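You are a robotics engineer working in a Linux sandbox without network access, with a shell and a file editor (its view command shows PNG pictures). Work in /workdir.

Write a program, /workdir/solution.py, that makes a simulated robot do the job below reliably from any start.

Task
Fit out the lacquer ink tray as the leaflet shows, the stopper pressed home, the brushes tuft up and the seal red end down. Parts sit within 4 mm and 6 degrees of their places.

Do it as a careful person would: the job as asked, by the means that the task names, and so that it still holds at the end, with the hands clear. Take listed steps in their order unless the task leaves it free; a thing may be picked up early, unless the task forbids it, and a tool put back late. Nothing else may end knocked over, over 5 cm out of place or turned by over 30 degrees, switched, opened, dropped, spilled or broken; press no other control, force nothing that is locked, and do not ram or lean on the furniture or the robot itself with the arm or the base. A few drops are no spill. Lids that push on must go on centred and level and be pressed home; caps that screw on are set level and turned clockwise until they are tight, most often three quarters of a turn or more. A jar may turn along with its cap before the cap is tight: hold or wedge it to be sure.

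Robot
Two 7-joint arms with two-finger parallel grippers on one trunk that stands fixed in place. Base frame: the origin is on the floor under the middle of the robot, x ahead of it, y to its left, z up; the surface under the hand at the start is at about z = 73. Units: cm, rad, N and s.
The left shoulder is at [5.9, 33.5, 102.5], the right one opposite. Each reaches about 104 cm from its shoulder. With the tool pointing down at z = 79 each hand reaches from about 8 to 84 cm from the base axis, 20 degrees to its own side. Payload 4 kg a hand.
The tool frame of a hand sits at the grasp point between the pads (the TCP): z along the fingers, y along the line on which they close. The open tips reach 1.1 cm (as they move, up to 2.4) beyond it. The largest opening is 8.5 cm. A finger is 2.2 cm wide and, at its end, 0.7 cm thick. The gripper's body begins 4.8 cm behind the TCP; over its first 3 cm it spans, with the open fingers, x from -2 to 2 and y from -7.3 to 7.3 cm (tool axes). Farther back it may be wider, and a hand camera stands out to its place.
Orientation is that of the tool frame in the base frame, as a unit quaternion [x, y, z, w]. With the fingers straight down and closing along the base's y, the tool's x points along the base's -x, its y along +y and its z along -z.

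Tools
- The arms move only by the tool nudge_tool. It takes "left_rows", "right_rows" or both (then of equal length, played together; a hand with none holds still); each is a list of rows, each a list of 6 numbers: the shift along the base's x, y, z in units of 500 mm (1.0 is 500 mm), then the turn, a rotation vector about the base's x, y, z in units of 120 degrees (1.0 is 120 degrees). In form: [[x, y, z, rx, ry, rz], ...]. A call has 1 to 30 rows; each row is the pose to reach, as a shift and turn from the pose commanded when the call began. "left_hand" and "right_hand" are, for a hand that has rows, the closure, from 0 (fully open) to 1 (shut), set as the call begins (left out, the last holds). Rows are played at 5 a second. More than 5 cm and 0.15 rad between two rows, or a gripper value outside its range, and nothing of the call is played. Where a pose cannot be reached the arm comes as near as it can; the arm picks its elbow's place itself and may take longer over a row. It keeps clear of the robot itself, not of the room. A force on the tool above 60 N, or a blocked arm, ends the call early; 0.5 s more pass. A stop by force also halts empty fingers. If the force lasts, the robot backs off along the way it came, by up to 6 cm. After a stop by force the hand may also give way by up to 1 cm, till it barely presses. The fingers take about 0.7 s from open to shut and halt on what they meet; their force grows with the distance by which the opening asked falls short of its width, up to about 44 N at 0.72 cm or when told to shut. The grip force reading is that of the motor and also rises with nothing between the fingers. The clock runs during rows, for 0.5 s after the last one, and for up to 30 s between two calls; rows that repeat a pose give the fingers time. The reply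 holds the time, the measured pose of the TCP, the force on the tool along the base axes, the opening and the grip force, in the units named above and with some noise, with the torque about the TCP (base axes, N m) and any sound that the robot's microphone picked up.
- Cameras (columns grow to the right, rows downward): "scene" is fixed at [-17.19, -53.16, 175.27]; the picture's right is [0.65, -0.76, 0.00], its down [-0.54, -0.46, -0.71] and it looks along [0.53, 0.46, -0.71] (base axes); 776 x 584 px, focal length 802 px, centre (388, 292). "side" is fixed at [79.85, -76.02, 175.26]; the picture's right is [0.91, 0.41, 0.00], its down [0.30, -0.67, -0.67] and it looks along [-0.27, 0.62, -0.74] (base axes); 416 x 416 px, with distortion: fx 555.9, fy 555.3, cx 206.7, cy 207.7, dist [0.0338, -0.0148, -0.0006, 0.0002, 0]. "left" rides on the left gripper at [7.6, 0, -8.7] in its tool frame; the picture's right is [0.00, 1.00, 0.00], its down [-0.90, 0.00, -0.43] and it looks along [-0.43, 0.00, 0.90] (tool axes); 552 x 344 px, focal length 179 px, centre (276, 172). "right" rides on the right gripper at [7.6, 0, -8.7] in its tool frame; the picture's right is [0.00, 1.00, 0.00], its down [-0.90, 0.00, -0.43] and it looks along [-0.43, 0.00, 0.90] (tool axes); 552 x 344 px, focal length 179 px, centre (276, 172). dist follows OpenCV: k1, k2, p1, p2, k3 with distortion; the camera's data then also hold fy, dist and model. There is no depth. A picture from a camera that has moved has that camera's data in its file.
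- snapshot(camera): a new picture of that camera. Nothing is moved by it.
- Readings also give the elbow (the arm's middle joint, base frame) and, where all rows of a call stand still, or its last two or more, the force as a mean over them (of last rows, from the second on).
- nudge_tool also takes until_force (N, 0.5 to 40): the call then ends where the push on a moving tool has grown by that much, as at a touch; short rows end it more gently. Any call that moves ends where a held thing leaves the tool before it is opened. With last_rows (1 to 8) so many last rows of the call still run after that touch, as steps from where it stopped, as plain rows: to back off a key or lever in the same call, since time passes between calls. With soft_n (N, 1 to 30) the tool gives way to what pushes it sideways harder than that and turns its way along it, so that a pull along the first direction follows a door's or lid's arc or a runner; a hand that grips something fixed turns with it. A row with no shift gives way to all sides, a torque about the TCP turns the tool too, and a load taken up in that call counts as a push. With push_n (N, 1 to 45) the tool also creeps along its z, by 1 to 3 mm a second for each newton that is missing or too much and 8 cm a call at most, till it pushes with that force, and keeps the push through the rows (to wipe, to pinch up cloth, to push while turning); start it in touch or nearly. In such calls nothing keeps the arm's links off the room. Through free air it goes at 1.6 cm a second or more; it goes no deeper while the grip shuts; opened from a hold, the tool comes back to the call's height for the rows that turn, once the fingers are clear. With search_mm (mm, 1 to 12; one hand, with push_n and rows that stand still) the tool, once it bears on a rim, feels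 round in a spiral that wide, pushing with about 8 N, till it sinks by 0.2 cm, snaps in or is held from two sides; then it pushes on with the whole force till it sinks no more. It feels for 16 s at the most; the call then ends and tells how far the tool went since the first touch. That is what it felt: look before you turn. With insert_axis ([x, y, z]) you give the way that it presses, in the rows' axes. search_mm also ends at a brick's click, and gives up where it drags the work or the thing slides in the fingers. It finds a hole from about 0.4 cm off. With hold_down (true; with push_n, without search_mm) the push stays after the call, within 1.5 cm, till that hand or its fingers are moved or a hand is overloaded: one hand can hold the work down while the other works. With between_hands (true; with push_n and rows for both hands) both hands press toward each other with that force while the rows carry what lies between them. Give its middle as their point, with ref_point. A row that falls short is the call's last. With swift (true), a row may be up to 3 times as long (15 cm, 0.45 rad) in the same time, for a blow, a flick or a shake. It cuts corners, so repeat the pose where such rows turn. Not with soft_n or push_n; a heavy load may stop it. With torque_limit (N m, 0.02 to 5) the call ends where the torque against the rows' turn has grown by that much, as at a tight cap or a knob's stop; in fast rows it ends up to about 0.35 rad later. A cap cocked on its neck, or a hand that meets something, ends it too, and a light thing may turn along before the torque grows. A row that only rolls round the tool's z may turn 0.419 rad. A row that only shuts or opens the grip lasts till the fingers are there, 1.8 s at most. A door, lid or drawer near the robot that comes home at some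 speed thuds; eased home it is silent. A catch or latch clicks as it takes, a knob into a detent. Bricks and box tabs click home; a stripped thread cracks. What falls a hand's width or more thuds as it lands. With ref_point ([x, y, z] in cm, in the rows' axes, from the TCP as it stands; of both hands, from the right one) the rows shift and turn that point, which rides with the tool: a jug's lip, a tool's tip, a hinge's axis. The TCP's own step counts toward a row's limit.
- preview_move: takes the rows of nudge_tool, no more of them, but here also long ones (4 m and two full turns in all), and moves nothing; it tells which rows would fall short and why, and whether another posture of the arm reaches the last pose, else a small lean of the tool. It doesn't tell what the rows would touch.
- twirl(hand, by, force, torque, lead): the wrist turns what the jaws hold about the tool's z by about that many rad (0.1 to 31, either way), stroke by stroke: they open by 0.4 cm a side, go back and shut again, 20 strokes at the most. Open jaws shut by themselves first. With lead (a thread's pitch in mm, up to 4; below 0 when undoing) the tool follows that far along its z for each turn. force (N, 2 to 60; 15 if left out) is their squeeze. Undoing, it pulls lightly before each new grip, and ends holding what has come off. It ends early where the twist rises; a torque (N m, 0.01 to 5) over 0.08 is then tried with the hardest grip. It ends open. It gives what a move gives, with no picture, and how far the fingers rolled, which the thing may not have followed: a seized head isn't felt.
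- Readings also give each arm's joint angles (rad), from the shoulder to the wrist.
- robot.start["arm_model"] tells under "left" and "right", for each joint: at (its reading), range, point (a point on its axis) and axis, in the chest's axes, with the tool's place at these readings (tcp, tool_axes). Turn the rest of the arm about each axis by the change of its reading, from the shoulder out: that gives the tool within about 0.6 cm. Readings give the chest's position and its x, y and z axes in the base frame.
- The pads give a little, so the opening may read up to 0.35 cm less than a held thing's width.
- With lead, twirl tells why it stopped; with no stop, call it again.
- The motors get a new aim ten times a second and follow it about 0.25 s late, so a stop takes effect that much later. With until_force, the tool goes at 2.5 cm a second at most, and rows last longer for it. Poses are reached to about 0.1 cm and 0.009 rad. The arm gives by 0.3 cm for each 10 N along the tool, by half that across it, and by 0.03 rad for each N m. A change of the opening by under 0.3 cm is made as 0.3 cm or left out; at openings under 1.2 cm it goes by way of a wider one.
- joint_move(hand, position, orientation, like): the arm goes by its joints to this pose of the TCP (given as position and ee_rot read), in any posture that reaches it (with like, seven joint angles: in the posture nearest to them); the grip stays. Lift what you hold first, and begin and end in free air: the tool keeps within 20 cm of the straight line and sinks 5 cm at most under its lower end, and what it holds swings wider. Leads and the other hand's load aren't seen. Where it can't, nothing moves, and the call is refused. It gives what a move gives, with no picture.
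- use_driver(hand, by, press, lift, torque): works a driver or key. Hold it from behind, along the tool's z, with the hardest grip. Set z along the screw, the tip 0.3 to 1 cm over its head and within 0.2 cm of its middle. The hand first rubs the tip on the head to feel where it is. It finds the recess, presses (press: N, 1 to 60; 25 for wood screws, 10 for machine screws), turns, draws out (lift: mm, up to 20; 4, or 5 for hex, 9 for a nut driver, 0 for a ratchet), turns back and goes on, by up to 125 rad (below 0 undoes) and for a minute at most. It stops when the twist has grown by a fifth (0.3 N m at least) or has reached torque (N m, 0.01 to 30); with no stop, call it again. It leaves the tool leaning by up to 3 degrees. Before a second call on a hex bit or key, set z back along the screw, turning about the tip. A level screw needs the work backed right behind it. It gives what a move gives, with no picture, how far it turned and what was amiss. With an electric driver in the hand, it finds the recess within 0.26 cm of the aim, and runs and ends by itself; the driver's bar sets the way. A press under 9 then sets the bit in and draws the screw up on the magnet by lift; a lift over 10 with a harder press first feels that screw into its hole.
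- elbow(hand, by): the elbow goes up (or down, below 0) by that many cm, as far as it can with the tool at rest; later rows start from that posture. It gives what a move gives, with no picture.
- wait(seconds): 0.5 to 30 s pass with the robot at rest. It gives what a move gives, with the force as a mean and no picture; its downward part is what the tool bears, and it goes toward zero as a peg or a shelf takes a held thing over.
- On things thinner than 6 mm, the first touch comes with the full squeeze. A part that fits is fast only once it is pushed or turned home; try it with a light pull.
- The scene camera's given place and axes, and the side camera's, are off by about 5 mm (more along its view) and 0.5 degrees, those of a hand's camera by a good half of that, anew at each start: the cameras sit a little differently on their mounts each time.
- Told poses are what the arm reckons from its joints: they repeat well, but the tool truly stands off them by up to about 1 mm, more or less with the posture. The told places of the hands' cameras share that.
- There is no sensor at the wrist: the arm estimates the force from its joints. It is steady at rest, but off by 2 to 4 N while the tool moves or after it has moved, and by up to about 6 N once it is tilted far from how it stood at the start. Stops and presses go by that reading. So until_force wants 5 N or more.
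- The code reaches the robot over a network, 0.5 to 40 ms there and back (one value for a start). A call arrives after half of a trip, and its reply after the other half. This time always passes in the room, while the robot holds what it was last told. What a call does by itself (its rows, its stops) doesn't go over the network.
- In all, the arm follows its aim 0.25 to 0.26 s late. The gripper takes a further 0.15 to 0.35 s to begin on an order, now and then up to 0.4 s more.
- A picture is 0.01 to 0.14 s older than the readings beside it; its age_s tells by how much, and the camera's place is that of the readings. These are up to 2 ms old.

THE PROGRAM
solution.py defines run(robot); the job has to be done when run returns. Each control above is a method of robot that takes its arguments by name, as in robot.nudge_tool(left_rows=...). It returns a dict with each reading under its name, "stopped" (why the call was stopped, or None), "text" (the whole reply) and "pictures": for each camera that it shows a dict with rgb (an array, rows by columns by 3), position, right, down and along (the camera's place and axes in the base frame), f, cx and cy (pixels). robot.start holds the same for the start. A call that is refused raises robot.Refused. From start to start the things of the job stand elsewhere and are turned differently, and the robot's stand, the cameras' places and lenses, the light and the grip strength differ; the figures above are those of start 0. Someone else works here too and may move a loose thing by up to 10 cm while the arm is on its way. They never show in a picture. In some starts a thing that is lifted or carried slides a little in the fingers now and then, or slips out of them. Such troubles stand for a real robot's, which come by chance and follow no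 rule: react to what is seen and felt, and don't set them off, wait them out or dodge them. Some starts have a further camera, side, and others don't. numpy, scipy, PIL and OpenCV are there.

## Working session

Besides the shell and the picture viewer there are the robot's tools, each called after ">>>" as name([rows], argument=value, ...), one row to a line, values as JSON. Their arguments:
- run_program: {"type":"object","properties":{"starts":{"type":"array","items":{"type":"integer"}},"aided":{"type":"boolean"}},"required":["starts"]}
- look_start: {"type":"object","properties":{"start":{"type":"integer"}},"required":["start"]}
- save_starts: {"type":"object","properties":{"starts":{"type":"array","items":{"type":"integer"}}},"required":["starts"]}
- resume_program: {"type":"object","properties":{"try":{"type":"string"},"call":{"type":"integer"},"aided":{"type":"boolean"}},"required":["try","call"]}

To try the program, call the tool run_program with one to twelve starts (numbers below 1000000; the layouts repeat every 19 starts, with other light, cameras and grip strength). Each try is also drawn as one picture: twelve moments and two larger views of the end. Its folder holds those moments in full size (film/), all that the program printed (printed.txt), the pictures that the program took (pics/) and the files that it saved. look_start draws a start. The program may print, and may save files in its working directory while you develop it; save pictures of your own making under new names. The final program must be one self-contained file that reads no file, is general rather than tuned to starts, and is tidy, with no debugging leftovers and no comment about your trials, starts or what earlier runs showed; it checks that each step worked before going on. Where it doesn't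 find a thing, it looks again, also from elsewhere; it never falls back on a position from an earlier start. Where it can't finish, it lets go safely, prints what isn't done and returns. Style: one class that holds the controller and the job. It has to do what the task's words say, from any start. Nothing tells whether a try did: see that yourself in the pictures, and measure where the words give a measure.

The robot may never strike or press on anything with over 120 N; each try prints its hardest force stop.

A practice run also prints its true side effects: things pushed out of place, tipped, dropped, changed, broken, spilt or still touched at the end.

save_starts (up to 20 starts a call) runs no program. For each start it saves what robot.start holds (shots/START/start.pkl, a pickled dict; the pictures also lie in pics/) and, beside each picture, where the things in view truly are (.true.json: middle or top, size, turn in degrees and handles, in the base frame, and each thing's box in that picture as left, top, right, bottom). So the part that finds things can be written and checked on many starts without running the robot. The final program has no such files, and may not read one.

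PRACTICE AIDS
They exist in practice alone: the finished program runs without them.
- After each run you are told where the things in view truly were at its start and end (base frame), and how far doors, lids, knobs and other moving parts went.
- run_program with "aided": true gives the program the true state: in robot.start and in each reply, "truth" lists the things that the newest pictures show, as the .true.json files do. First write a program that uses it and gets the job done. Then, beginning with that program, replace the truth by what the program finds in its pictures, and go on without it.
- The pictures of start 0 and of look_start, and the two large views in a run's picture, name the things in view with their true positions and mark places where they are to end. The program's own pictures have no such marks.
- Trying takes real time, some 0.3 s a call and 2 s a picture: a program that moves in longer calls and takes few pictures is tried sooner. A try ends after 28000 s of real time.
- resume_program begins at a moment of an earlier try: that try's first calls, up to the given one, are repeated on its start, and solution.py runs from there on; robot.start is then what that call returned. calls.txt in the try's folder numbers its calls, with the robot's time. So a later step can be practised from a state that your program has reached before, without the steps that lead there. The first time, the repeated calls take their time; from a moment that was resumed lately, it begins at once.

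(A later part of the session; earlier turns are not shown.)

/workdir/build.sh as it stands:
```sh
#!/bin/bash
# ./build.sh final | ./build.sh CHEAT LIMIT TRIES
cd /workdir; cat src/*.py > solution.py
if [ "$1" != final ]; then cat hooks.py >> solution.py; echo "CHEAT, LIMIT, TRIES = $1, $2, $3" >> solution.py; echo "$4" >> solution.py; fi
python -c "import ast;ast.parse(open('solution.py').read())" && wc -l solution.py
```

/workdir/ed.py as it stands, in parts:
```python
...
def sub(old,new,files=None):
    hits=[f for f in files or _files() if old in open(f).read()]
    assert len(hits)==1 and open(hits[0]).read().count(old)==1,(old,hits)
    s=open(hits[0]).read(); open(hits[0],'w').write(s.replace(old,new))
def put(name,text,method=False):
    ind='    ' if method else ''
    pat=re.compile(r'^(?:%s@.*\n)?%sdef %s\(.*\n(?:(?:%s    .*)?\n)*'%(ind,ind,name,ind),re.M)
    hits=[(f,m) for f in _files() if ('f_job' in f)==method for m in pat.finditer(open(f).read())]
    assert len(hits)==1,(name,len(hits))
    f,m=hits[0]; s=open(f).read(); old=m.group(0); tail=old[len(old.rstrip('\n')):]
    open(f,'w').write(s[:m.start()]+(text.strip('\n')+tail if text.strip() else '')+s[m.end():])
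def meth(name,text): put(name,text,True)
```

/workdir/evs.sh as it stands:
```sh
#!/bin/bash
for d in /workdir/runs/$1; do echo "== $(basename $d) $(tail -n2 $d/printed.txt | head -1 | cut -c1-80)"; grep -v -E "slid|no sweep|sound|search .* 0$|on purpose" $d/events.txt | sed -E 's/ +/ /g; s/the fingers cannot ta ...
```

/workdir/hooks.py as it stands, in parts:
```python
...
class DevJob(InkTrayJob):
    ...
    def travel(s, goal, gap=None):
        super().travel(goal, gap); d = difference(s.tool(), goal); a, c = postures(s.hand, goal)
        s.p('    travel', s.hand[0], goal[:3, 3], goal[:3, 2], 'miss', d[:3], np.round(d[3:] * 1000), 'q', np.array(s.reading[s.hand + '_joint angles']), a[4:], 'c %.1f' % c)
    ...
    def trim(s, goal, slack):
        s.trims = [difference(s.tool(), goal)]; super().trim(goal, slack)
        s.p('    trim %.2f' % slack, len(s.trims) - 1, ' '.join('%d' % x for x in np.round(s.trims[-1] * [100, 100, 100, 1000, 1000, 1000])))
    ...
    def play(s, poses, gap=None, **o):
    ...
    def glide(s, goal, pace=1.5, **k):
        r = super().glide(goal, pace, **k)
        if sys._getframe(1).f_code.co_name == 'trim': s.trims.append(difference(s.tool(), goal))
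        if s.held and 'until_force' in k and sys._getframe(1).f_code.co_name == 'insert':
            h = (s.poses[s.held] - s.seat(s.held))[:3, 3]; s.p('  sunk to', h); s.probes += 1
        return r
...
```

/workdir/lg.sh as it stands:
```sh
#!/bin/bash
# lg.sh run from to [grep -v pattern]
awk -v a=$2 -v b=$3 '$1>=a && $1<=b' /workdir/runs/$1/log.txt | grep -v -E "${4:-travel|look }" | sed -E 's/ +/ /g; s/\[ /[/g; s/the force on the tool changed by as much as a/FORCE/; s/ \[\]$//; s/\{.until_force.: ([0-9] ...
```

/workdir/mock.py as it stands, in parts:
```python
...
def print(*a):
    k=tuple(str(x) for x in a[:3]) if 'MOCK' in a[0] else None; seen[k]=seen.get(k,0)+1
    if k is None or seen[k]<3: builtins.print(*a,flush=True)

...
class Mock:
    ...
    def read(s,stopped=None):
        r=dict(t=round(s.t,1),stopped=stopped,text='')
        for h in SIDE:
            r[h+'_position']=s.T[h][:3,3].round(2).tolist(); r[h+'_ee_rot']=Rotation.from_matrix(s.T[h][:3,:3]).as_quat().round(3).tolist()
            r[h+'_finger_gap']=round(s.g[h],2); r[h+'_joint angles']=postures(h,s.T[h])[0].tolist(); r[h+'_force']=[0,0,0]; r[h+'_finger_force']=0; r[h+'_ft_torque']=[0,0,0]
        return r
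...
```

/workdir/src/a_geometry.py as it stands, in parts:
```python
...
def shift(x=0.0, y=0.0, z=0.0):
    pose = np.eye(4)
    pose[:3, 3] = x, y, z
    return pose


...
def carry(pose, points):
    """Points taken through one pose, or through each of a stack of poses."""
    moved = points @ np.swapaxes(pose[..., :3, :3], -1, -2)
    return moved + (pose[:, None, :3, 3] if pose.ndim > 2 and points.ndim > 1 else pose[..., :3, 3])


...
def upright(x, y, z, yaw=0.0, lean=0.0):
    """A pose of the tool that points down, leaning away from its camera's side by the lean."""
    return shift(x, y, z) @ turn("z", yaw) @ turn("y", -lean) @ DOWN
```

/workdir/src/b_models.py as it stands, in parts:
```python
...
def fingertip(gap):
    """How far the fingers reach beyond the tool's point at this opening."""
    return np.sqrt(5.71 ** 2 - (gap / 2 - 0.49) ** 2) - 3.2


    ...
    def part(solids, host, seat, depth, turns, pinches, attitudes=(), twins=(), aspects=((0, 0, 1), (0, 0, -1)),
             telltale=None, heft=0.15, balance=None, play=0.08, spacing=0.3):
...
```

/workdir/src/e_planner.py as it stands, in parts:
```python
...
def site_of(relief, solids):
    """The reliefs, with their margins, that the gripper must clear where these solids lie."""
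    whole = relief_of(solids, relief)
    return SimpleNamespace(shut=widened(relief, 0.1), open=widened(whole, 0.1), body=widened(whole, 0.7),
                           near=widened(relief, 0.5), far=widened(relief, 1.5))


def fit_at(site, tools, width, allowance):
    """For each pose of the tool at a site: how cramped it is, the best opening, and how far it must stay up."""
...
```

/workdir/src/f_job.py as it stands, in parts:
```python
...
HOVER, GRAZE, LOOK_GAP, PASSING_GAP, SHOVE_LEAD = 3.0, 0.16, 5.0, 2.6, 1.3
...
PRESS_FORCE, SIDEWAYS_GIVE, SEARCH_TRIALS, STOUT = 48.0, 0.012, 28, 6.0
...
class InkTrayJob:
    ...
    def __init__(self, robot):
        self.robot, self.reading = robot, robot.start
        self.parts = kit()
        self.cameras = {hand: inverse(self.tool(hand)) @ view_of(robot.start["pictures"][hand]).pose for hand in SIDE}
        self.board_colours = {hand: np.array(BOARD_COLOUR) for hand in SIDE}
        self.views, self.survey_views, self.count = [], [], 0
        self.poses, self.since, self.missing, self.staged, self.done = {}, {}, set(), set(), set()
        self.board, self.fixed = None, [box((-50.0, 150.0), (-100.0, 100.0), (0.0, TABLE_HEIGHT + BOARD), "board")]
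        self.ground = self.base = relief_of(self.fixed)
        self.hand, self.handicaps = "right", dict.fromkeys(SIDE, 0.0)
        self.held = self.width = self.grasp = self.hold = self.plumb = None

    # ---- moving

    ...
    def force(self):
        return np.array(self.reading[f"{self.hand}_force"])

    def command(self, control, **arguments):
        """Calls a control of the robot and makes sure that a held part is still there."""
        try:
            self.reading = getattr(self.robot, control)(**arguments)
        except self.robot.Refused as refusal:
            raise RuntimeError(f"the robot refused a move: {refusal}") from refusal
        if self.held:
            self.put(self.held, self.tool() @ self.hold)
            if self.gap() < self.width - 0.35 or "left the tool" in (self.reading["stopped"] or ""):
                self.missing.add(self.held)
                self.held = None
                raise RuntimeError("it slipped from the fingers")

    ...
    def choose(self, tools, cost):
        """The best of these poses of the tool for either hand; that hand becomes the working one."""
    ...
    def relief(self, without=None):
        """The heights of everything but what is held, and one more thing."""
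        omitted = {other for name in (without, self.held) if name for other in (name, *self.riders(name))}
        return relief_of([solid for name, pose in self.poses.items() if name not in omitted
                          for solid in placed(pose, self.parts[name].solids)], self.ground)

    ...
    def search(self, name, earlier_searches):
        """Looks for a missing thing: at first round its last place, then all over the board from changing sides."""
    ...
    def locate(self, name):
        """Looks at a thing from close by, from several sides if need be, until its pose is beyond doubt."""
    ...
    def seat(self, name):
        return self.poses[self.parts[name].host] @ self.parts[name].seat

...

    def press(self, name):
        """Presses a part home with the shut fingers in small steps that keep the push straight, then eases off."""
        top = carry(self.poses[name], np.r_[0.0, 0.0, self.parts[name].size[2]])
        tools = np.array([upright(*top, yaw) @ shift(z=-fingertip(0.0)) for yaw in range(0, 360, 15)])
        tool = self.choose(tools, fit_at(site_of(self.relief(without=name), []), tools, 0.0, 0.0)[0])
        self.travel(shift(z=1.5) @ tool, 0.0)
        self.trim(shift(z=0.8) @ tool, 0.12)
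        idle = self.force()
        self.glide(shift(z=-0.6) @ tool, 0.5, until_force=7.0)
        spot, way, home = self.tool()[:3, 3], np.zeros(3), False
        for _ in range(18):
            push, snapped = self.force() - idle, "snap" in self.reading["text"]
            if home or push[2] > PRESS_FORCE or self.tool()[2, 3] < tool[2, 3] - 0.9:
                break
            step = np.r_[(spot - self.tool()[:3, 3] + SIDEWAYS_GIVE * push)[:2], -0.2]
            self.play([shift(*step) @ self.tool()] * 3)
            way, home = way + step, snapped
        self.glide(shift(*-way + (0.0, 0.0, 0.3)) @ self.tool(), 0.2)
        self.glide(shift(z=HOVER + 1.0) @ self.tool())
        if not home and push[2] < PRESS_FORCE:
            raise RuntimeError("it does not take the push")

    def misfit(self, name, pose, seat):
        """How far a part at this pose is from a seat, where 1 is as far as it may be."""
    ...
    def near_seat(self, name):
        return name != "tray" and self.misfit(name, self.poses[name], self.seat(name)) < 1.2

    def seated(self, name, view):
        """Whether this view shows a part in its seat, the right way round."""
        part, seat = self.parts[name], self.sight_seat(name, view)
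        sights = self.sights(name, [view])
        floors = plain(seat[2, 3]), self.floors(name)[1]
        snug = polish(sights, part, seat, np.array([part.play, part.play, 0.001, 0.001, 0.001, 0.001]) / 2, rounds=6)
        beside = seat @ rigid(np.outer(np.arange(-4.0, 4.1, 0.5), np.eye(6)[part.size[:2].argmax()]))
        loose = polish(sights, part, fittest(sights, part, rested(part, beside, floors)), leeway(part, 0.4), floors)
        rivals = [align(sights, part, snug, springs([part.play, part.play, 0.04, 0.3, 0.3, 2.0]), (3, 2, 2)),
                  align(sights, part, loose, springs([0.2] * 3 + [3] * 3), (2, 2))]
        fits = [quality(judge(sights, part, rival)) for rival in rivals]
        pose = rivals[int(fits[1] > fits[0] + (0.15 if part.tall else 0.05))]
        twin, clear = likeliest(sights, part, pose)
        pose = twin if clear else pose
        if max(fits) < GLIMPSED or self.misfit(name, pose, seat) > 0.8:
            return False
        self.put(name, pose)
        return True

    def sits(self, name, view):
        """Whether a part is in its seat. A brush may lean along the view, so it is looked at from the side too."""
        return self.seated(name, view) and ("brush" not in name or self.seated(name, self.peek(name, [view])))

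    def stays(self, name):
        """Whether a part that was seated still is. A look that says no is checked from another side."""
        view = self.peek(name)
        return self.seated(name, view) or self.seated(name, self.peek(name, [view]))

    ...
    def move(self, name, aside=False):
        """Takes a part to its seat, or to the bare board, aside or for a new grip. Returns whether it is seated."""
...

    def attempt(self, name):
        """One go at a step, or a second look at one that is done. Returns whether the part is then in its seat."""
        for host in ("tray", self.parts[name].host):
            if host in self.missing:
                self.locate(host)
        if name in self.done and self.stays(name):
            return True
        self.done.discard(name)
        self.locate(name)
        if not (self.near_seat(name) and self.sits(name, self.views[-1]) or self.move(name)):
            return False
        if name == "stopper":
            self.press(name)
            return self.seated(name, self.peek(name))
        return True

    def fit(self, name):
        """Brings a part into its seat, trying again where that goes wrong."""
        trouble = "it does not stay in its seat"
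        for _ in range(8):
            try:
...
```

>>> run_program(starts=[139,142], aided=true)

```text
start 139: the program ran to its end; ended at 521 s after 319 calls; force stops 0; side effects: ink stopper is still touched; picture: runs/032_start139/film.png
truly, at the start (base frame, cm): short divider middle [65.0, 2.0, 74.6], turned -90.0 degrees; long divider middle [69.0, 2.0, 74.6], turned -90.0 degrees; purple inkstone middle [47.5, 18.5, 75.1], turned -90.0 degrees; ink stick rest middle [45.6, 32.7, 75.1], turned 23.0 degrees; vermilion ink stick middle [60.5, 15.3, 75.0], turned -69.0 degrees; copper water dropper middle [58.3, 33.6, 75.6], turned -124.0 degrees; seal paste pot middle [40.6, -24.7, 75.1], turned 81.0 degrees; blue porcelain lid middle [51.5, -28.8, 75.2], turned -99.0 degrees; walnut brush stand middle [52.0, -12.1, 75.7], turned -100.0 degrees; bamboo writing brush middle [65.0, -15.0, 83.8], turned -90.0 degrees; black writing brush middle [65.0, -21.0, 83.0], turned -90.0 degrees; red writing brush middle [65.0, -27.0, 82.1], turned -90.0 degrees; green stone seal middle [71.6, -32.2, 76.1], turned 136.0 degrees; brass stopper middle [62.5, 22.8, 74.6], turned -34.0 degrees; lacquer ink tray middle [51.0, 2.0, 74.9], turned -90.0 degrees; ink kit board middle [55.0, 2.0, 75.0], turned -90.0 degrees
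truly, at the end (base frame, cm): short divider middle [53.6, 4.3, 75.2], turned -90.0 degrees; long divider middle [51.1, 4.3, 75.2], turned 0.0 degrees; purple inkstone middle [47.7, 1.2, 75.7], turned -90.0 degrees; ink stick rest middle [47.9, 7.5, 75.7], turned -90.0 degrees; vermilion ink stick middle [60.4, 15.3, 74.9], turned -69.0 degrees; copper water dropper middle [57.3, 0.7, 76.2], turned -95.0 degrees; seal paste pot middle [56.8, 7.5, 75.7], turned 36.0 degrees; blue porcelain lid middle [56.7, 7.5, 77.7], turned -68.0 degrees; walnut brush stand middle [52.0, -12.1, 75.7], turned -100.0 degrees; bamboo writing brush middle [65.0, -15.0, 83.8], turned -90.0 degrees; black writing brush middle [65.0, -21.0, 83.0], turned -90.0 degrees; red writing brush middle [65.0, -27.0, 82.1], turned -90.0 degrees; green stone seal middle [71.6, -32.2, 76.1], turned 136.0 degrees; brass stopper middle [57.3, 0.8, 78.4], turned -115.0 degrees; ink kit board middle [55.0, 2.0, 75.0], turned -90.0 degrees; lacquer ink tray middle [51.1, 1.9, 74.9], turned -90.0 degrees
11 events, t 521.2 cpu 111 MB 293

start 142: the program ran to its end; ended at 526 s after 289 calls; force stops 0; side effects: none; picture: runs/032_start142/film.png
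truly, at the start (base frame, cm): short divider middle [65.0, -3.0, 74.6], turned -90.0 degrees; long divider middle [69.0, -3.0, 74.6], turned -90.0 degrees; purple inkstone middle [40.0, 13.2, 75.1], turned -174.0 degrees; ink stick rest middle [41.4, 26.9, 75.1], turned -169.0 degrees; vermilion ink stick middle [52.7, 13.3, 74.6], turned 23.0 degrees; copper water dropper middle [58.0, 26.0, 75.6], turned -173.0 degrees; seal paste pot middle [70.7, -35.3, 75.1], turned 42.0 degrees; blue porcelain lid middle [55.3, -33.9, 75.2], turned 26.0 degrees; walnut brush stand middle [47.0, -21.1, 75.7], turned 64.0 degrees; bamboo writing brush middle [65.0, -20.0, 83.8], turned -90.0 degrees; black writing brush middle [65.0, -26.0, 83.0], turned -90.0 degrees; red writing brush middle [65.0, -32.0, 82.1], turned -90.0 degrees; green stone seal middle [48.9, -33.5, 77.0], turned -9.0 degrees; brass stopper middle [50.0, 23.6, 74.6], turned -26.0 degrees; lacquer ink tray middle [51.0, -3.0, 74.9], turned -90.0 degrees; ink kit board middle [55.0, -3.0, 75.0], turned -90.0 degrees
truly, at the end (base frame, cm): short divider middle [53.6, -0.7, 75.2], turned -90.0 degrees; long divider middle [51.0, -0.7, 75.2], turned 0.0 degrees; purple inkstone middle [47.9, -4.0, 75.7], turned -90.0 degrees; ink stick rest middle [47.8, 2.4, 75.7], turned 90.0 degrees; vermilion ink stick middle [47.8, 2.4, 77.1], turned -91.0 degrees; copper water dropper middle [56.7, -4.2, 76.2], turned -90.0 degrees; seal paste pot middle [56.8, 2.5, 75.7], turned 87.0 degrees; blue porcelain lid middle [56.8, 2.4, 77.7], turned 41.0 degrees; walnut brush stand middle [51.0, -9.7, 76.3], turned -90.0 degrees; bamboo writing brush middle [57.4, -9.7, 84.9], turned -105.0 degrees; black writing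 brush middle [65.0, -26.0, 83.0], turned -90.0 degrees; red writing brush middle [65.0, -32.0, 82.1], turned -90.0 degrees; green stone seal middle [48.9, -33.5, 77.0], turned -9.0 degrees; brass stopper middle [56.7, -4.1, 78.4], turned 67.0 degrees; striped cloth middle [56.5, 46.3, 75.7], its own corners [[66.4, 51.1, 74.8], [69.6, 46.6, 74.4], [47.5, 34.5, 73.0], [46.9, 51.4, 73.0]], 29% lying open; ink kit board middle [55.0, -3.0, 75.0], turned -90.0 degrees
6 events, t 525.8 cpu 109 MB 286
```

```bash
cd /workdir; ./evs.sh '032*'; W=210 ./lg.sh 032_start139 378 485 "travel|trim" | cut -c1-200
```

```text
== 032_start139 11 events, t 521.2 cpu 111 MB 293
330 set down stopper|385 probes stopper 3|417 unseated stopper|455 FAIL stopper it does not take the push|461 unseated stopper|498 probes stopper 3|521 TIME UP
== 032_start142 6 events, t 525.8 cpu 109 MB 286
210 FAIL pot the arm does not get there|526 TIME UP
 379 nudge l u6 [55.69 -0.65 81.33] F [-2.0, -2.2, 0.4] gap 1.33 47.6 the force on the tool changed by as much as w
 379 sunk to [0.07 0.03 0.59]
 380 look 59 insert l
 380 load [] [-0.04 0.03 -0.03] [-0.05 -0.54 0.01] err [0.01 0.23 -0.16] yaw 0.0 tilt 0.0/2
 380 seat [0.68 0.69] [-0. 0.01 0.01] [0.13 0.05 0.35] err [0.04 0.11 0.01] yaw 0.8 tilt 0.0/0
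 382 nudge l u6 [55.74 -0.6 80.74] F [-1.4, -2.6, 0.1] gap 1.33 48.1 the force on the tool changed by as much as w
 382 sunk to [0.1 0.06 -0.01]
 385 !! probes stopper 3
 385 look 60 move l
 385 seat [0.67 0.68] [0.09 -0.01 0.02] [0.04 0.04 -0.39] err [0.12 0.1 0.01] yaw 0.4 tilt 0.0/0
 385 seated stopper True [0.45 0.44] misfit 0.16 err [0.17 0.11 -0.13] yaw 0.0 tilt 0.1/0
 388 nudge l {} [56.85 1.17 83.59] F [0.4, 0.6, 0.1] gap 0.0 37.4
 389 nudge l u9 [56.78 1.25 82.74] F [0.0, -0.9, 1.4] gap 0.0 37.7
 391 nudge l u7 [56.79 1.17 82.1 ] F [0.0, 0.2, 1.9] gap 0.0 37.6 the force on the tool changed by as much as w
 392 nudge l {} [56.77 1.17 82.09] F [-0.8, 1.0, 3.9] gap 0.0 38.1
 393 nudge l {} [56.78 1.17 82.08] F [-0.9, 0.9, 6.5] gap 0.0 37.9
 394 nudge l {} [56.81 1.16 82.08] F [-1.7, 1.4, 9.4] gap 0.0 37.6
 395 nudge l {} [56.82 1.16 82.07] F [-1.5, 0.8, 11.6] gap 0.0 37.9
 396 nudge l {} [56.82 1.14 82.06] F [-1.8, 1.9, 14.9] gap 0.0 38.2
 397 nudge l {} [56.82 1.16 82.06] F [-1.8, 0.5, 17.0] gap 0.0 38.0
 398 nudge l {} [56.82 1.17 82.05] F [-1.3, -0.1, 19.6] gap 0.0 37.9
 400 nudge l {} [56.83 1.17 82.05] F [-1.8, 0.2, 22.5] gap 0.0 37.4
 401 nudge l {} [56.81 1.16 82.05] F [-0.8, 0.6, 24.6] gap 0.0 38.1
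 402 nudge l {} [56.82 1.14 82.04] F [-1.3, 1.2, 27.5] gap 0.0 37.8
 403 nudge l {} [56.82 1.17 81.94] F [-0.2, -0.4, 29.3] gap 0.0 38.1 [('heard', 'snap')]
 404 nudge l {} [56.84 1.16 81.93] F [-1.1, 0.2, 32.5] gap 0.0 37.9
 408 nudge l {} [56.69 1.18 82.36] F [-0.1, 0.7, 1.0] gap 0.0 37.7
 409 nudge l {} [56.69 1.21 86.42] F [0.6, -0.9, -0.6] gap 0.0 37.9
 417 look 61 peek l
 417 seat [0.53 0.77 0.77 0.53] [-0.16 -0.27 0.02] [0.09 0.09 -0.2 ] err [-0.04 -0.06 0.01] yaw 0.2 tilt 0.0/0
 417 seated stopper False [0.61 0.67] misfit 0.91 err [0.17 0.21 -0.03] yaw 0.0 tilt 0.1/0
 417 !! unseated stopper
 417 === attempt stopper
 420 look 62 peek l
 420 track stopper True [0.47 0.58 0.57 0.58 0.58] err [-0.03 0.01 -0.07] yaw 0.0 tilt 0.0/0
 420 resolve stopper True err [-0.03 0.01 -0.07] yaw 0.0 tilt 0.0/0
 420 seat [0.68 0.69] [0.02 0.08 0.08] [-0.01 0.09 -0.52] err [-0.02 0.02 0.01] yaw -0.4 tilt 0.0/0
 420 seated stopper True [0.57 0.6 ] misfit 0.29 err [0.06 0.05 0. ] yaw 0.0 tilt 0.1/0
 423 nudge l {} [52.6 -1.09 83.39] F [1.2, 0.3, 0.7] gap 4.95 0.0
 425 nudge l {} [56.68 1.05 83.62] F [1.1, -0.3, 0.3] gap 0.0 38.7
 426 nudge l u9 [56.73 1.03 82.81] F [1.1, 0.1, 0.6] gap 0.0 38.4
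 428 nudge l u7 [56.69 1.08 81.97] F [-0.4, -0.9, 1.4] gap 0.0 38.1 the force on the tool changed by as much as w
 429 nudge l {} [56.7 1.07 81.97] F [-1.0, -1.5, 3.9] gap 0.0 38.0
 430 nudge l {} [56.68 1.07 81.97] F [0.2, -1.0, 6.8] gap 0.0 38.1
 432 nudge l {} [56.69 1.06 81.96] F [-0.4, -0.6, 9.8] gap 0.0 37.6
 433 nudge l {} [56.71 1.04 81.96] F [-1.3, 0.0, 12.7] gap 0.0 38.4
 434 nudge l {} [56.71 1.03 81.96] F [-1.1, -0.5, 15.2] gap 0.0 37.7
 435 nudge l {} [56.75 0.97 81.95] F [-1.9, 0.2, 18.3] gap 0.0 37.7
 436 nudge l {} [56.74 0.98 81.94] F [-0.9, -1.0, 20.5] gap 0.0 37.8
 437 nudge l {} [56.73 0.98 81.94] F [-0.1, -1.0, 22.5] gap 0.0 37.6
 438 nudge l {} [56.74 0.99 81.94] F [-0.8, -1.7, 25.2] gap 0.0 38.0
 439 nudge l {} [56.73 1. 81.94] F [0.1, -1.5, 28.0] gap 0.0 37.6
 440 nudge l {} [56.71 1.02 81.94] F [0.0, -1.8, 31.0] gap 0.0 37.9
 442 nudge l {} [56.72 1.02 81.93] F [-0.7, -1.2, 33.8] gap 0.0 37.7
 443 nudge l {} [56.71 1.08 81.95] F [-0.7, -1.5, 36.4] gap 0.0 38.1
 444 nudge l {} [56.72 1.08 81.95] F [-1.6, -0.9, 39.4] gap 0.0 38.0
 445 nudge l {} [56.73 1.07 81.95] F [-1.7, 0.1, 42.3] gap 0.0 37.9
 446 nudge l {} [56.72 1.06 81.94] F [-1.5, 0.1, 44.3] gap 0.0 37.7
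 447 nudge l {} [56.74 1.05 81.94] F [-2.4, 0.7, 47.2] gap 0.0 37.9
 448 nudge l {} [56.73 1.04 81.94] F [-1.7, 0.8, 49.5] gap 0.0 37.8
 454 nudge l {} [56.65 1.06 82.26] F [-0.4, -0.9, -0.6] gap 0.0 38.1
 455 nudge l {} [56.67 1.05 86.3 ] F [-0.4, -0.1, -1.1] gap 0.0 38.6
 455 !! FAIL stopper it does not take the push
 456 === attempt stopper
 461 look 63 peek l
 461 track stopper True [0.6 0.62 0.67 0.62 0.62] err [0.05 -0.1 -0.08] yaw 0.0 tilt 0.0/0
 461 resolve stopper True err [0.05 -0.1 -0.08] yaw 0.0 tilt 0.0/0
 461 seat [0.75 0.75] [-0.06 -0.01 0.01] [-0.03 0.14 -0.97] err [0.01 -0.09 0.01] yaw -1.3 tilt 0.0/0
 461 seated stopper False [0.61 0.66] misfit 0.12 err [0.05 -0.1 -0.08] yaw 0.0 tilt 0.0/0
 461 !! unseated stopper
 466 look 64 approach l
 466 track stopper True [0.55 0.54 0.55 0.54 0.54] err [0.02 0. -0.03] yaw 0.0 tilt 0.0/0
 466 resolve stopper True err [0.02 0. -0.03] yaw 0.0 tilt 0.0/0
 469 look 65 approach l
 469 track stopper True [0.51 0.6 0.53 0.6 0.6 ] err [0.02 -0.07 -0.03] yaw 0.0 tilt 6.2/0
 469 resolve stopper True err [0.02 -0.07 -0.03] yaw 0.0 tilt 6.2/0
 469 take stopper left cost 1.2 lean 20 gap 2.9000000000000004 grasp [-0.36 0. 3.71] [0.26 0. -0.97] err [0.02 -0.07 -0.03] yaw 0.0 tilt 6.2/0
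 474 nudge l u8 [56.95 1.54 80.8 ] F [1.1, 1.7, 2.5] gap 2.89 0.1
 476 held 1.36 47.7 [1.6, 0.0, -2.3]
 479 look 66 insert l
 479 load [] [-0.01 -0.01 0.01] [0.02 0.34 -0.01] err [0.04 -0.01 -0.05] yaw 0.0 tilt 0.4/5
 479 seat [0.32 0.63 0.63 0.32] [-1.8 -0.52 0.01] [-0.01 -0.05 18.37] err [-1.86 -0.6 -3.19] yaw 33.0 tilt 0.0/5
 482 look 67 insert l
 482 load [] [-0.03 -0. -0.01] [0.02 0.24 -0.01] err [-0.08 -0.05 0.04] yaw 0.0 tilt 0.2/11
 482 seat [0.48 0.64 0.64 0.48] [-0.57 -0.28 0. ] [-0.02 -0.01 -6.54] err [-1.14 -0.49 -1.79] yaw 6.5 tilt 0.0/11
 483 nudge l u9 [54.95 0.41 82.7 ] F [2.4, 0.9, -0.4] gap 1.36 47.6 the force on the tool changed by as much as w
 485 nudge l u6 [55. 0.41 82.68] F [1.3, -0.5, 0.6] gap 1.36 47.9 the force on the tool changed by as much as w
 485 sunk to [0.47 -0.01 1.87]
```

```bash
cd /workdir && grep -n -A45 "take stopper" runs/032_start142/log.txt | tail -42 | cut -c1-200
```

```text
278-  338     travel l [57.27 -2.17 83.77] [-0.18 -0.68 -0.71] miss [ 0.03 -0.02  0.04] [ 4. -1.  2.] q [ 0.33  0.98  0.18  1.31 -1.04  1.19 -0.95] [-0.54  0.94 -1.23] c 0.0
279-  338   look 51 insert l
280-  338   load [] [-0.02  0.01 -0.01] [-0.04  0.54  0.02] err [ 0.08  0.1  -0.07] yaw 0.0 tilt 0.3/1
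281-  338   seat [0.76 0.75] [ 0.   -0.05  0.01] [-0.08  0.03 -0.44] err [ 0.1  -0.04  0.01] yaw -0.5 tilt 0.0/0
282-  340     trim 0.16 1 4 1 -8 -6 2 -6
283-  340   look 52 insert l
284-  340   load [] [-0.02  0.01 -0.01] [-0.05  0.64  0.03] err [0.08 0.05 0.02] yaw 0.0 tilt 0.4/1
285-  340   seat [0.72 0.72] [-0.01 -0.03  0.01] [-0.09  0.04  0.14] err [ 0.09 -0.07  0.01] yaw -0.4 tilt 0.0/0
286-  341     trim 0.06 1 -4 -2 -5 0 0 4
287-  342      nudge l {'until_force': 6.0} [57.29 -2.25 80.59] F [-1.3, 2.8, -1.8] T [-0.43, 0.03, 0.04] gap 1.32 40.5 the force on the tool changed by as much as w []
288-  342   sunk to [ 0.02 -0.02  0.16]
289-  345   look 53 move l
290-  345   seat [0.76 0.77] [ 0.04 -0.2   0.02] [-0.09  0.04  0.1 ] err [ 0.03 -0.07  0.01] yaw -0.3 tilt 0.0/0
291-  345   seated stopper True [0.52 0.53] misfit 0.39 err [ 0.02  0.07 -0.13] yaw 0.0 tilt 0.1/0
292-  349      nudge l {} [56.77 -3.99 83.49] F [0.6, 1.1, 0.3] T [-0.04, 0.28, 0.0] gap 0.0 31.6  []
293-  349     travel l [56.82 -4.03 83.54] [ 0.  0. -1.] miss [ 0.05 -0.04  0.05] [ 2. -4. -4.] q [ 0.78  0.96  0.37  1.05 -0.33  1.19 -0.44] [ 0.37  1.19 -0.84] c 0.0
294-  350      nudge l {'until_force': 9.0} [56.84 -4.13 82.83] F [1.2, 0.6, 1.6] T [0.07, 0.31, -0.11] gap 0.0 31.9  []
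295-  351      nudge l {'until_force': 9.0} [56.84 -3.95 82.8 ] F [1.3, 0.2, 1.0] T [0.23, 0.28, -0.11] gap 0.0 30.6  []
296-  351     trim 0.12 2 -2 -8 4 -4 -2 0
297-  353      nudge l {'until_force': 7.0} [56.86 -4.09 82.11] F [1.3, -1.6, 1.2] T [0.41, 0.4, -0.08] gap 0.0 31.1 the force on the tool changed by as much as w []
298-  354      nudge l {} [56.88 -4.11 82.1 ] F [0.6, -1.3, 3.6] T [0.44, 0.4, -0.08] gap 0.0 30.7  []
299-  355      nudge l {} [56.87 -4.12 82.09] F [1.3, -1.6, 5.9] T [0.47, 0.42, -0.09] gap 0.0 30.9  []
300-  356      nudge l {} [56.89 -4.13 82.09] F [0.7, -1.0, 8.7] T [0.5, 0.45, -0.1] gap 0.0 31.2  []
301-  357      nudge l {} [56.92 -4.17 82.09] F [-0.2, -0.3, 11.6] T [0.51, 0.48, -0.09] gap 0.0 30.6  []
302-  358      nudge l {} [56.9  -4.15 82.09] F [0.5, -1.8, 13.5] T [0.52, 0.33, -0.1] gap 0.0 31.5  []
303-  360      nudge l {} [56.9  -4.15 82.08] F [-0.1, -1.5, 16.1] T [0.52, 0.33, -0.11] gap 0.0 31.3  []
304-  361      nudge l {} [56.9  -4.15 82.07] F [-0.1, -1.5, 18.8] T [0.55, 0.33, -0.12] gap 0.0 30.1  []
305-  362      nudge l {} [56.91 -4.17 82.07] F [-0.6, -1.1, 22.0] T [0.57, 0.37, -0.11] gap 0.0 30.6  []
306-  363      nudge l {} [56.91 -4.15 82.06] F [-0.7, -1.1, 23.2] T [0.61, 0.28, -0.12] gap 0.0 31.5  []
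307-  364      nudge l {} [56.88 -4.14 82.05] F [0.1, -1.2, 25.3] T [0.6, 0.23, -0.08] gap 0.0 30.9  []
308-  365      nudge l {} [56.89 -4.12 81.94] F [0.2, -0.7, 26.5] T [0.54, 0.26, -0.1] gap 0.0 30.6  [('heard', 'snap')]
309-  366      nudge l {} [56.88 -4.13 81.94] F [0.4, -0.9, 29.4] T [0.59, 0.25, -0.09] gap 0.0 31.5  []
310-  370      nudge l {} [56.83 -4.06 82.37] F [2.0, -0.6, -0.4] T [0.16, 0.47, -0.09] gap 0.0 31.5  []
311-  372      nudge l {} [56.88 -4.11 86.41] F [-0.9, 1.2, -1.8] T [0.07, 0.07, -0.03] gap 0.0 31.1  []
312-  376     travel l [56.95 -9.1  82.27] [-0.   -0.64 -0.77] miss [ 0.   -0.03 -0.01] [-1.  2.  1.] q [ 0.52  0.92  0.2   1.45 -1.18  0.87 -1.14] [-0.55  0.58 -1.51] c 0.0
313-  376   look 54 peek l
314-  376   seat [0.78 0.79] [0.   0.07 0.02] [-0.03  0.06 -0.74] err [ 0.12 -0.01  0.01] yaw -1.0 tilt 0.0/0
315-  376   seated stopper True [0.67 0.7 ] misfit 0.35 err [ 0.12  0.11 -0.03] yaw 0.0 tilt 0.2/0
316-  376 === attempt dropper
317-  388     travel l [64.12 -6.03 78.8 ] [ 0.33 -0.09 -0.94] miss [-0.03 -0.01  0.04] [ 4.  1. -5.] q [ 0.58  0.97 -0.13  1.23  0.39  0.64  2.48] [0.74 0.73 2.28] c 0.0
318-  388   look 55 peek l
319-  388   seat [0.75 0.75] [ 0.05  0.01 -0.01] [-0.03 -0.03 -0.17] err [ 0.09  0.01 -0.03] yaw 0.0 tilt 0.0/0
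```

```bash
cd /workdir && cat > t_snap.py <<'E'
import glob,re,collections,numpy as np
C=collections.Counter(); D=[]; F=[]
for f in sorted(glob.glob('/workdir/runs/0[123]*/log.txt')):
    if int(f.split('/')[-2][:3])<15: continue
    cur=''; n=0; pressed=False
    L=open(f).read().split('\n')
    for i,l in enumerate(L):
        m=re.search(r'=== attempt (.*)',l)
        if m: cur=m.group(1)
        m=re.search(r"\('heard', '([^']*)'",l)
        if m:
            C[cur,m.group(1),'until' in l]+=1
            if 'snap' in l: pressed=True; F.append(float(re.search(r'F \[[^,]*,[^,]*, ([^\]]*)\]',l).group(1)))
        m=re.search(r'seated stopper (\w+) \[([^\]]*)\].*err \[([^\]]*)\].*tilt [\d.]+/(\d+)',l)
        if m:
            q=list(map(float,m.group(2).split())); e=np.array(list(map(float,m.group(3).split())))
            D.append((m.group(1),pressed,round(q[1]-q[0],2),q[0],round(float(np.linalg.norm(e)),2),int(m.group(4)),f.split('/')[-2]))
for k,v in sorted(C.items()): print(k,v)
print(len(D),np.percentile([d[2] for d in D if d[5]<5],[5,50,90,97,100]))
for d in D:
    if d[0]=='False' or d[5]>4: print(d)
print(np.percentile(F,[0,10,50,90,100]))
E
python t_snap.py
```

```text
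('bamboo brush', 'thud', False) 2
('black brush', 'thud', False) 7
('black brush', 'thud, thud', False) 1
('pot', 'thud', False) 1
('red brush', 'thud', False) 5
('red brush', 'thud, thud', False) 1
('seal', 'thud', False) 6
('short divider', 'thud', False) 1
('stopper', 'snap', False) 65
180 [-0.02  0.02  0.05  0.06  0.08]
('False', True, 0.06, 0.53, 0.06, 0, '030_start135')
('False', True, 0.06, 0.66, 0.19, 0, '030_start135')
('False', True, 0.06, 0.61, 0.27, 0, '032_start139')
('False', True, 0.05, 0.61, 0.14, 0, '032_start139')
[ 9.1  11.84 19.   27.86 32.9 ]
```

```bash
cd /workdir && cat ed.py; W=230 ./lg.sh 032_start142 185 235 "trim" | cut -c1-230
```

```text
"""Edits on the sources: put(name, text) replaces a function or method, sub(old, new) replaces text."""
import glob,re
def _files(): return sorted(glob.glob('/workdir/src/*.py'))
def sub(old,new,files=None):
    hits=[f for f in files or _files() if old in open(f).read()]
    assert len(hits)==1 and open(hits[0]).read().count(old)==1,(old,hits)
    s=open(hits[0]).read(); open(hits[0],'w').write(s.replace(old,new))
def put(name,text,method=False):
    ind='    ' if method else ''
    pat=re.compile(r'^(?:%s@.*\n)?%sdef %s\(.*\n(?:(?:%s    .*)?\n)*'%(ind,ind,name,ind),re.M)
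    hits=[(f,m) for f in _files() if ('f_job' in f)==method for m in pat.finditer(open(f).read())]
    assert len(hits)==1,(name,len(hits))
    f,m=hits[0]; s=open(f).read(); old=m.group(0); tail=old[len(old.rstrip('\n')):]
    open(f,'w').write(s[:m.start()]+(text.strip('\n')+tail if text.strip() else '')+s[m.end():])
def meth(name,text): put(name,text,True)
 185 travel l [47.8 2.53 82.06] [0.01 -0. -1. ] miss [0.04 0.02 0.01] [2. -2. -5.] q [0.31 0.81 -0.54 1.55 0.49 0.92 2.12] [0.45 0.9 2.16] c 0.0
 185 look 30 insert l
 185 load [] [-0.01 0.02 -0.02] [0.1 -0.22 -0.23] err [0.07 0.02 -0. ] yaw 0.3 tilt 0.3/0
 185 seat [0.67 0.67] [0.07 0.09 -0.01] [-0.02 -0.1 0.12] err [0.12 0.02 -0.03] yaw -0.0 tilt 0.0/0
 187 look 31 insert l
 187 load [] [-0.01 0.01 -0.01] [0.12 -0.25 -0.23] err [0.1 0.02 -0.09] yaw -0.2 tilt 0.3/0
 187 seat [0.67 0.67] [-0.02 0.01 -0. ] [-0.01 -0.21 0.02] err [0.1 0.02 -0.03] yaw -0.0 tilt 0.0/0
 190 nudge l u6 [47.83 2.53 78.56] F [-0.4, -0.1, 0.1] gap 5.57 40.8
 190 sunk to [-0. -0.08 0.41]
 193 look 32 move l
 193 seat [0.71 0.71] [0.01 -0.15 -0. ] [-0.07 -0.19 0.1 ] err [0.12 -0.02 -0.03] yaw 0.1 tilt 0.0/0
 193 seated rest True [0.87 0.87] misfit 0.19 err [0.01 0.02 0.01] yaw 0.0 tilt 0.2/0
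 193 === attempt pot
 197 travel l [50. 46. 100.] [0. 0. -1.] miss [0.04 -0.04 0.08] [3. -12. 4.] q [-0.56 0.44 -0.41 1.49 0.18 1.26 2.4 ] [0.31 1.27 2.28] c 0.0
 201 travel r [74.54 -31.29 82.77] [0.24 0.24 -0.94] miss [0.06 0.08 0.03] [0. -3. -0.] q [-0.04 0.94 0.12 1.15 -0.48 0.89 -1.98] [0.11 0.83 -2.34] c 0.0
 201 look 33 peek r
 201 track pot True [0.85 0.85 0.85 0.85 0.85] err [-0.08 -0.11 0.05] yaw 0.0 tilt 0.0/0
 201 resolve pot True err [-0.08 -0.11 0.05] yaw 0.0 tilt 0.0/0
 201 !! no sweep pot 
 201 from [74.48 -31.37 82.74] [0.24 0.24 -0.94] [-0.042, 0.939, 0.119, 1.148, -0.476, 0.888, -1.983] to [70.72 -35.36 80.66] [-0.22 -0.13 -0.97]
 210 joint r {} [43.12 -29. 108.08] F [0.3, -0.8, -1.1] gap 4.99 0.0
 210 !! no sweep pot 
 210 from [43.12 -29. 108.08] [-0.22 -0.13 -0.97] [0.18, 0.328, 0.005, 1.381, 0.089, 1.677, -2.794] to [70.72 -35.36 80.66] [-0.22 -0.13 -0.97]
 210 !! FAIL pot the arm does not get there
 211 === attempt pot
 221 travel r [69. -41.96 79.86] [-0.09 -0.33 -0.94] miss [-0.03 -0.05 0.06] [1. 6. 1.] q [-0.17 1.14 -0.52 0.91 0.82 1.38 0.95] [0.7 1.34 1. ] c 0.0
 221 look 34 peek r
 221 track pot True [0.85 0.86 0.85 0.86 0.86] err [-0.05 -0.09 0.03] yaw 0.0 tilt 0.0/0
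 221 resolve pot True err [-0.05 -0.09 0.03] yaw 0.0 tilt 0.0/0
 227 travel r [70.67 -35.49 80.64] [-0.07 0.25 -0.97] miss [0.03 0.04 0. ] [-1. 2. -3.] q [-0.4 1.25 -0.89 0.77 0.58 1.4 1.7 ] [0.1 1.34 1.9 ] c 0.0
 227 look 35 approach r
 227 track pot True [0.86 0.86 0.86 0.86 0.86] err [-0.07 -0.08 0.03] yaw 0.0 tilt 0.0/0
 227 resolve pot True err [-0.07 -0.08 0.03] yaw 0.0 tilt 0.0/0
 227 take pot right cost 4.8 lean 15 gap 6.800000000000001 grasp [0.11 0. 3.75] [-0.26 0. -0.97] err [-0.07 -0.08 0.03] yaw 0.0 tilt 0.0/0
 232 nudge r u8 [70.71 -35.47 77.62] F [1.0, -1.3, 0.1] gap 6.79 0.0
 235 held 5.16 40.5 [0.0, -1.2, -1.0]
```

```bash
cd /workdir && cp -r src src_bak_031 && python - <<'E'
from ed import *
sub('''        self.held = self.width = self.grasp = self.hold = self.plumb = None
''','''        self.held = self.width = self.grasp = self.hold = self.plumb = None
        self.snapped = False
''')
sub('''            raise RuntimeError(f"the robot refused a move: {refusal}") from refusal
''','''            raise RuntimeError(f"the robot refused a move: {refusal}") from refusal
        self.snapped |= "snap" in str(self.reading.get("heard"))
''')
meth('press','''
    def press(self, name):
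        """Presses a part home with the shut fingers in small steps that keep the push straight, then eases off."""
        top = carry(self.poses[name], np.r_[0.0, 0.0, self.parts[name].size[2]])
        tools = np.array([upright(*top, yaw) @ shift(z=-fingertip(0.0)) for yaw in range(0, 360, 15)])
        tool = self.choose(tools, fit_at(site_of(self.relief(without=name), []), tools, 0.0, 0.0)[0])
        self.travel(shift(z=1.5) @ tool, 0.0)
        self.trim(shift(z=0.8) @ tool, 0.12)
        idle = self.force()
        self.glide(shift(z=-0.6) @ tool, 0.5, until_force=7.0)
        spot, way, push = self.tool()[:3, 3], np.zeros(3), self.force() - idle
        for _ in range(26):
            last, step = self.snapped, np.r_[(spot - self.tool()[:3, 3] + SIDEWAYS_GIVE * push)[:2], -0.2]
            self.play([shift(*step) @ self.tool()] * 3)
            way, push = way + step, self.force() - idle
            if last or push[2] > PRESS_FORCE or self.tool()[2, 3] < tool[2, 3] - 0.9:
                break
        self.glide(shift(*-way + (0.0, 0.0, 0.3)) @ self.tool(), 0.2)
        self.glide(shift(z=HOVER + 1.0) @ self.tool())
        if not self.snapped and push[2] < PRESS_FORCE:
            raise RuntimeError("it does not take the push")
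        self.put(name, self.seat(name))
''')
sub('''        pose = rivals[int(fits[1] > fits[0] + (0.15 if part.tall else 0.05))]
''','''        pose = rivals[int(fits[1] > fits[0] + (0.15 if part.tall or part.size.max() < 3.0 else 0.05))]
''')
meth('attempt','''
    def attempt(self, name):
        """One go at a step, or a second look at one that is done. Returns whether the part is then in its seat.

        A stopper that was heard to snap home is one with the dropper, and is left alone.
        """
        for host in ("tray", self.parts[name].host):
            if host in self.missing:
                self.locate(host)
        if name == "stopper" and self.snapped or name in self.done and self.stays(name):
            return True
        self.done.discard(name)
        self.locate(name)
        if not (self.near_seat(name) and self.sits(name, self.views[-1]) or self.move(name)):
            return False
        if name == "stopper":
            self.press(name)
            return self.snapped or self.stays(name)
        return True
''')
E
awk 'length>120' src/*.py; grep -n "heard" hooks.py | head -3; grep -h "heard" runs/032_start139/log.txt | head -2
```

```text
49:            r, h = s.reading, s.hand; sound = [x for x in r if 'sound' in x or 'heard' in x]
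  403      nudge l {} [56.82  1.17 81.94] F [-0.2, -0.4, 29.3] T [0.31, 0.3, 0.06] gap 0.0 38.1  [('heard', 'snap')]
```

```bash
cd /workdir && ./build.sh final && python -c "import ast;ast.parse(open('solution.py').read())" && cp solution.py final_033.py
```

```text
2111 solution.py
```

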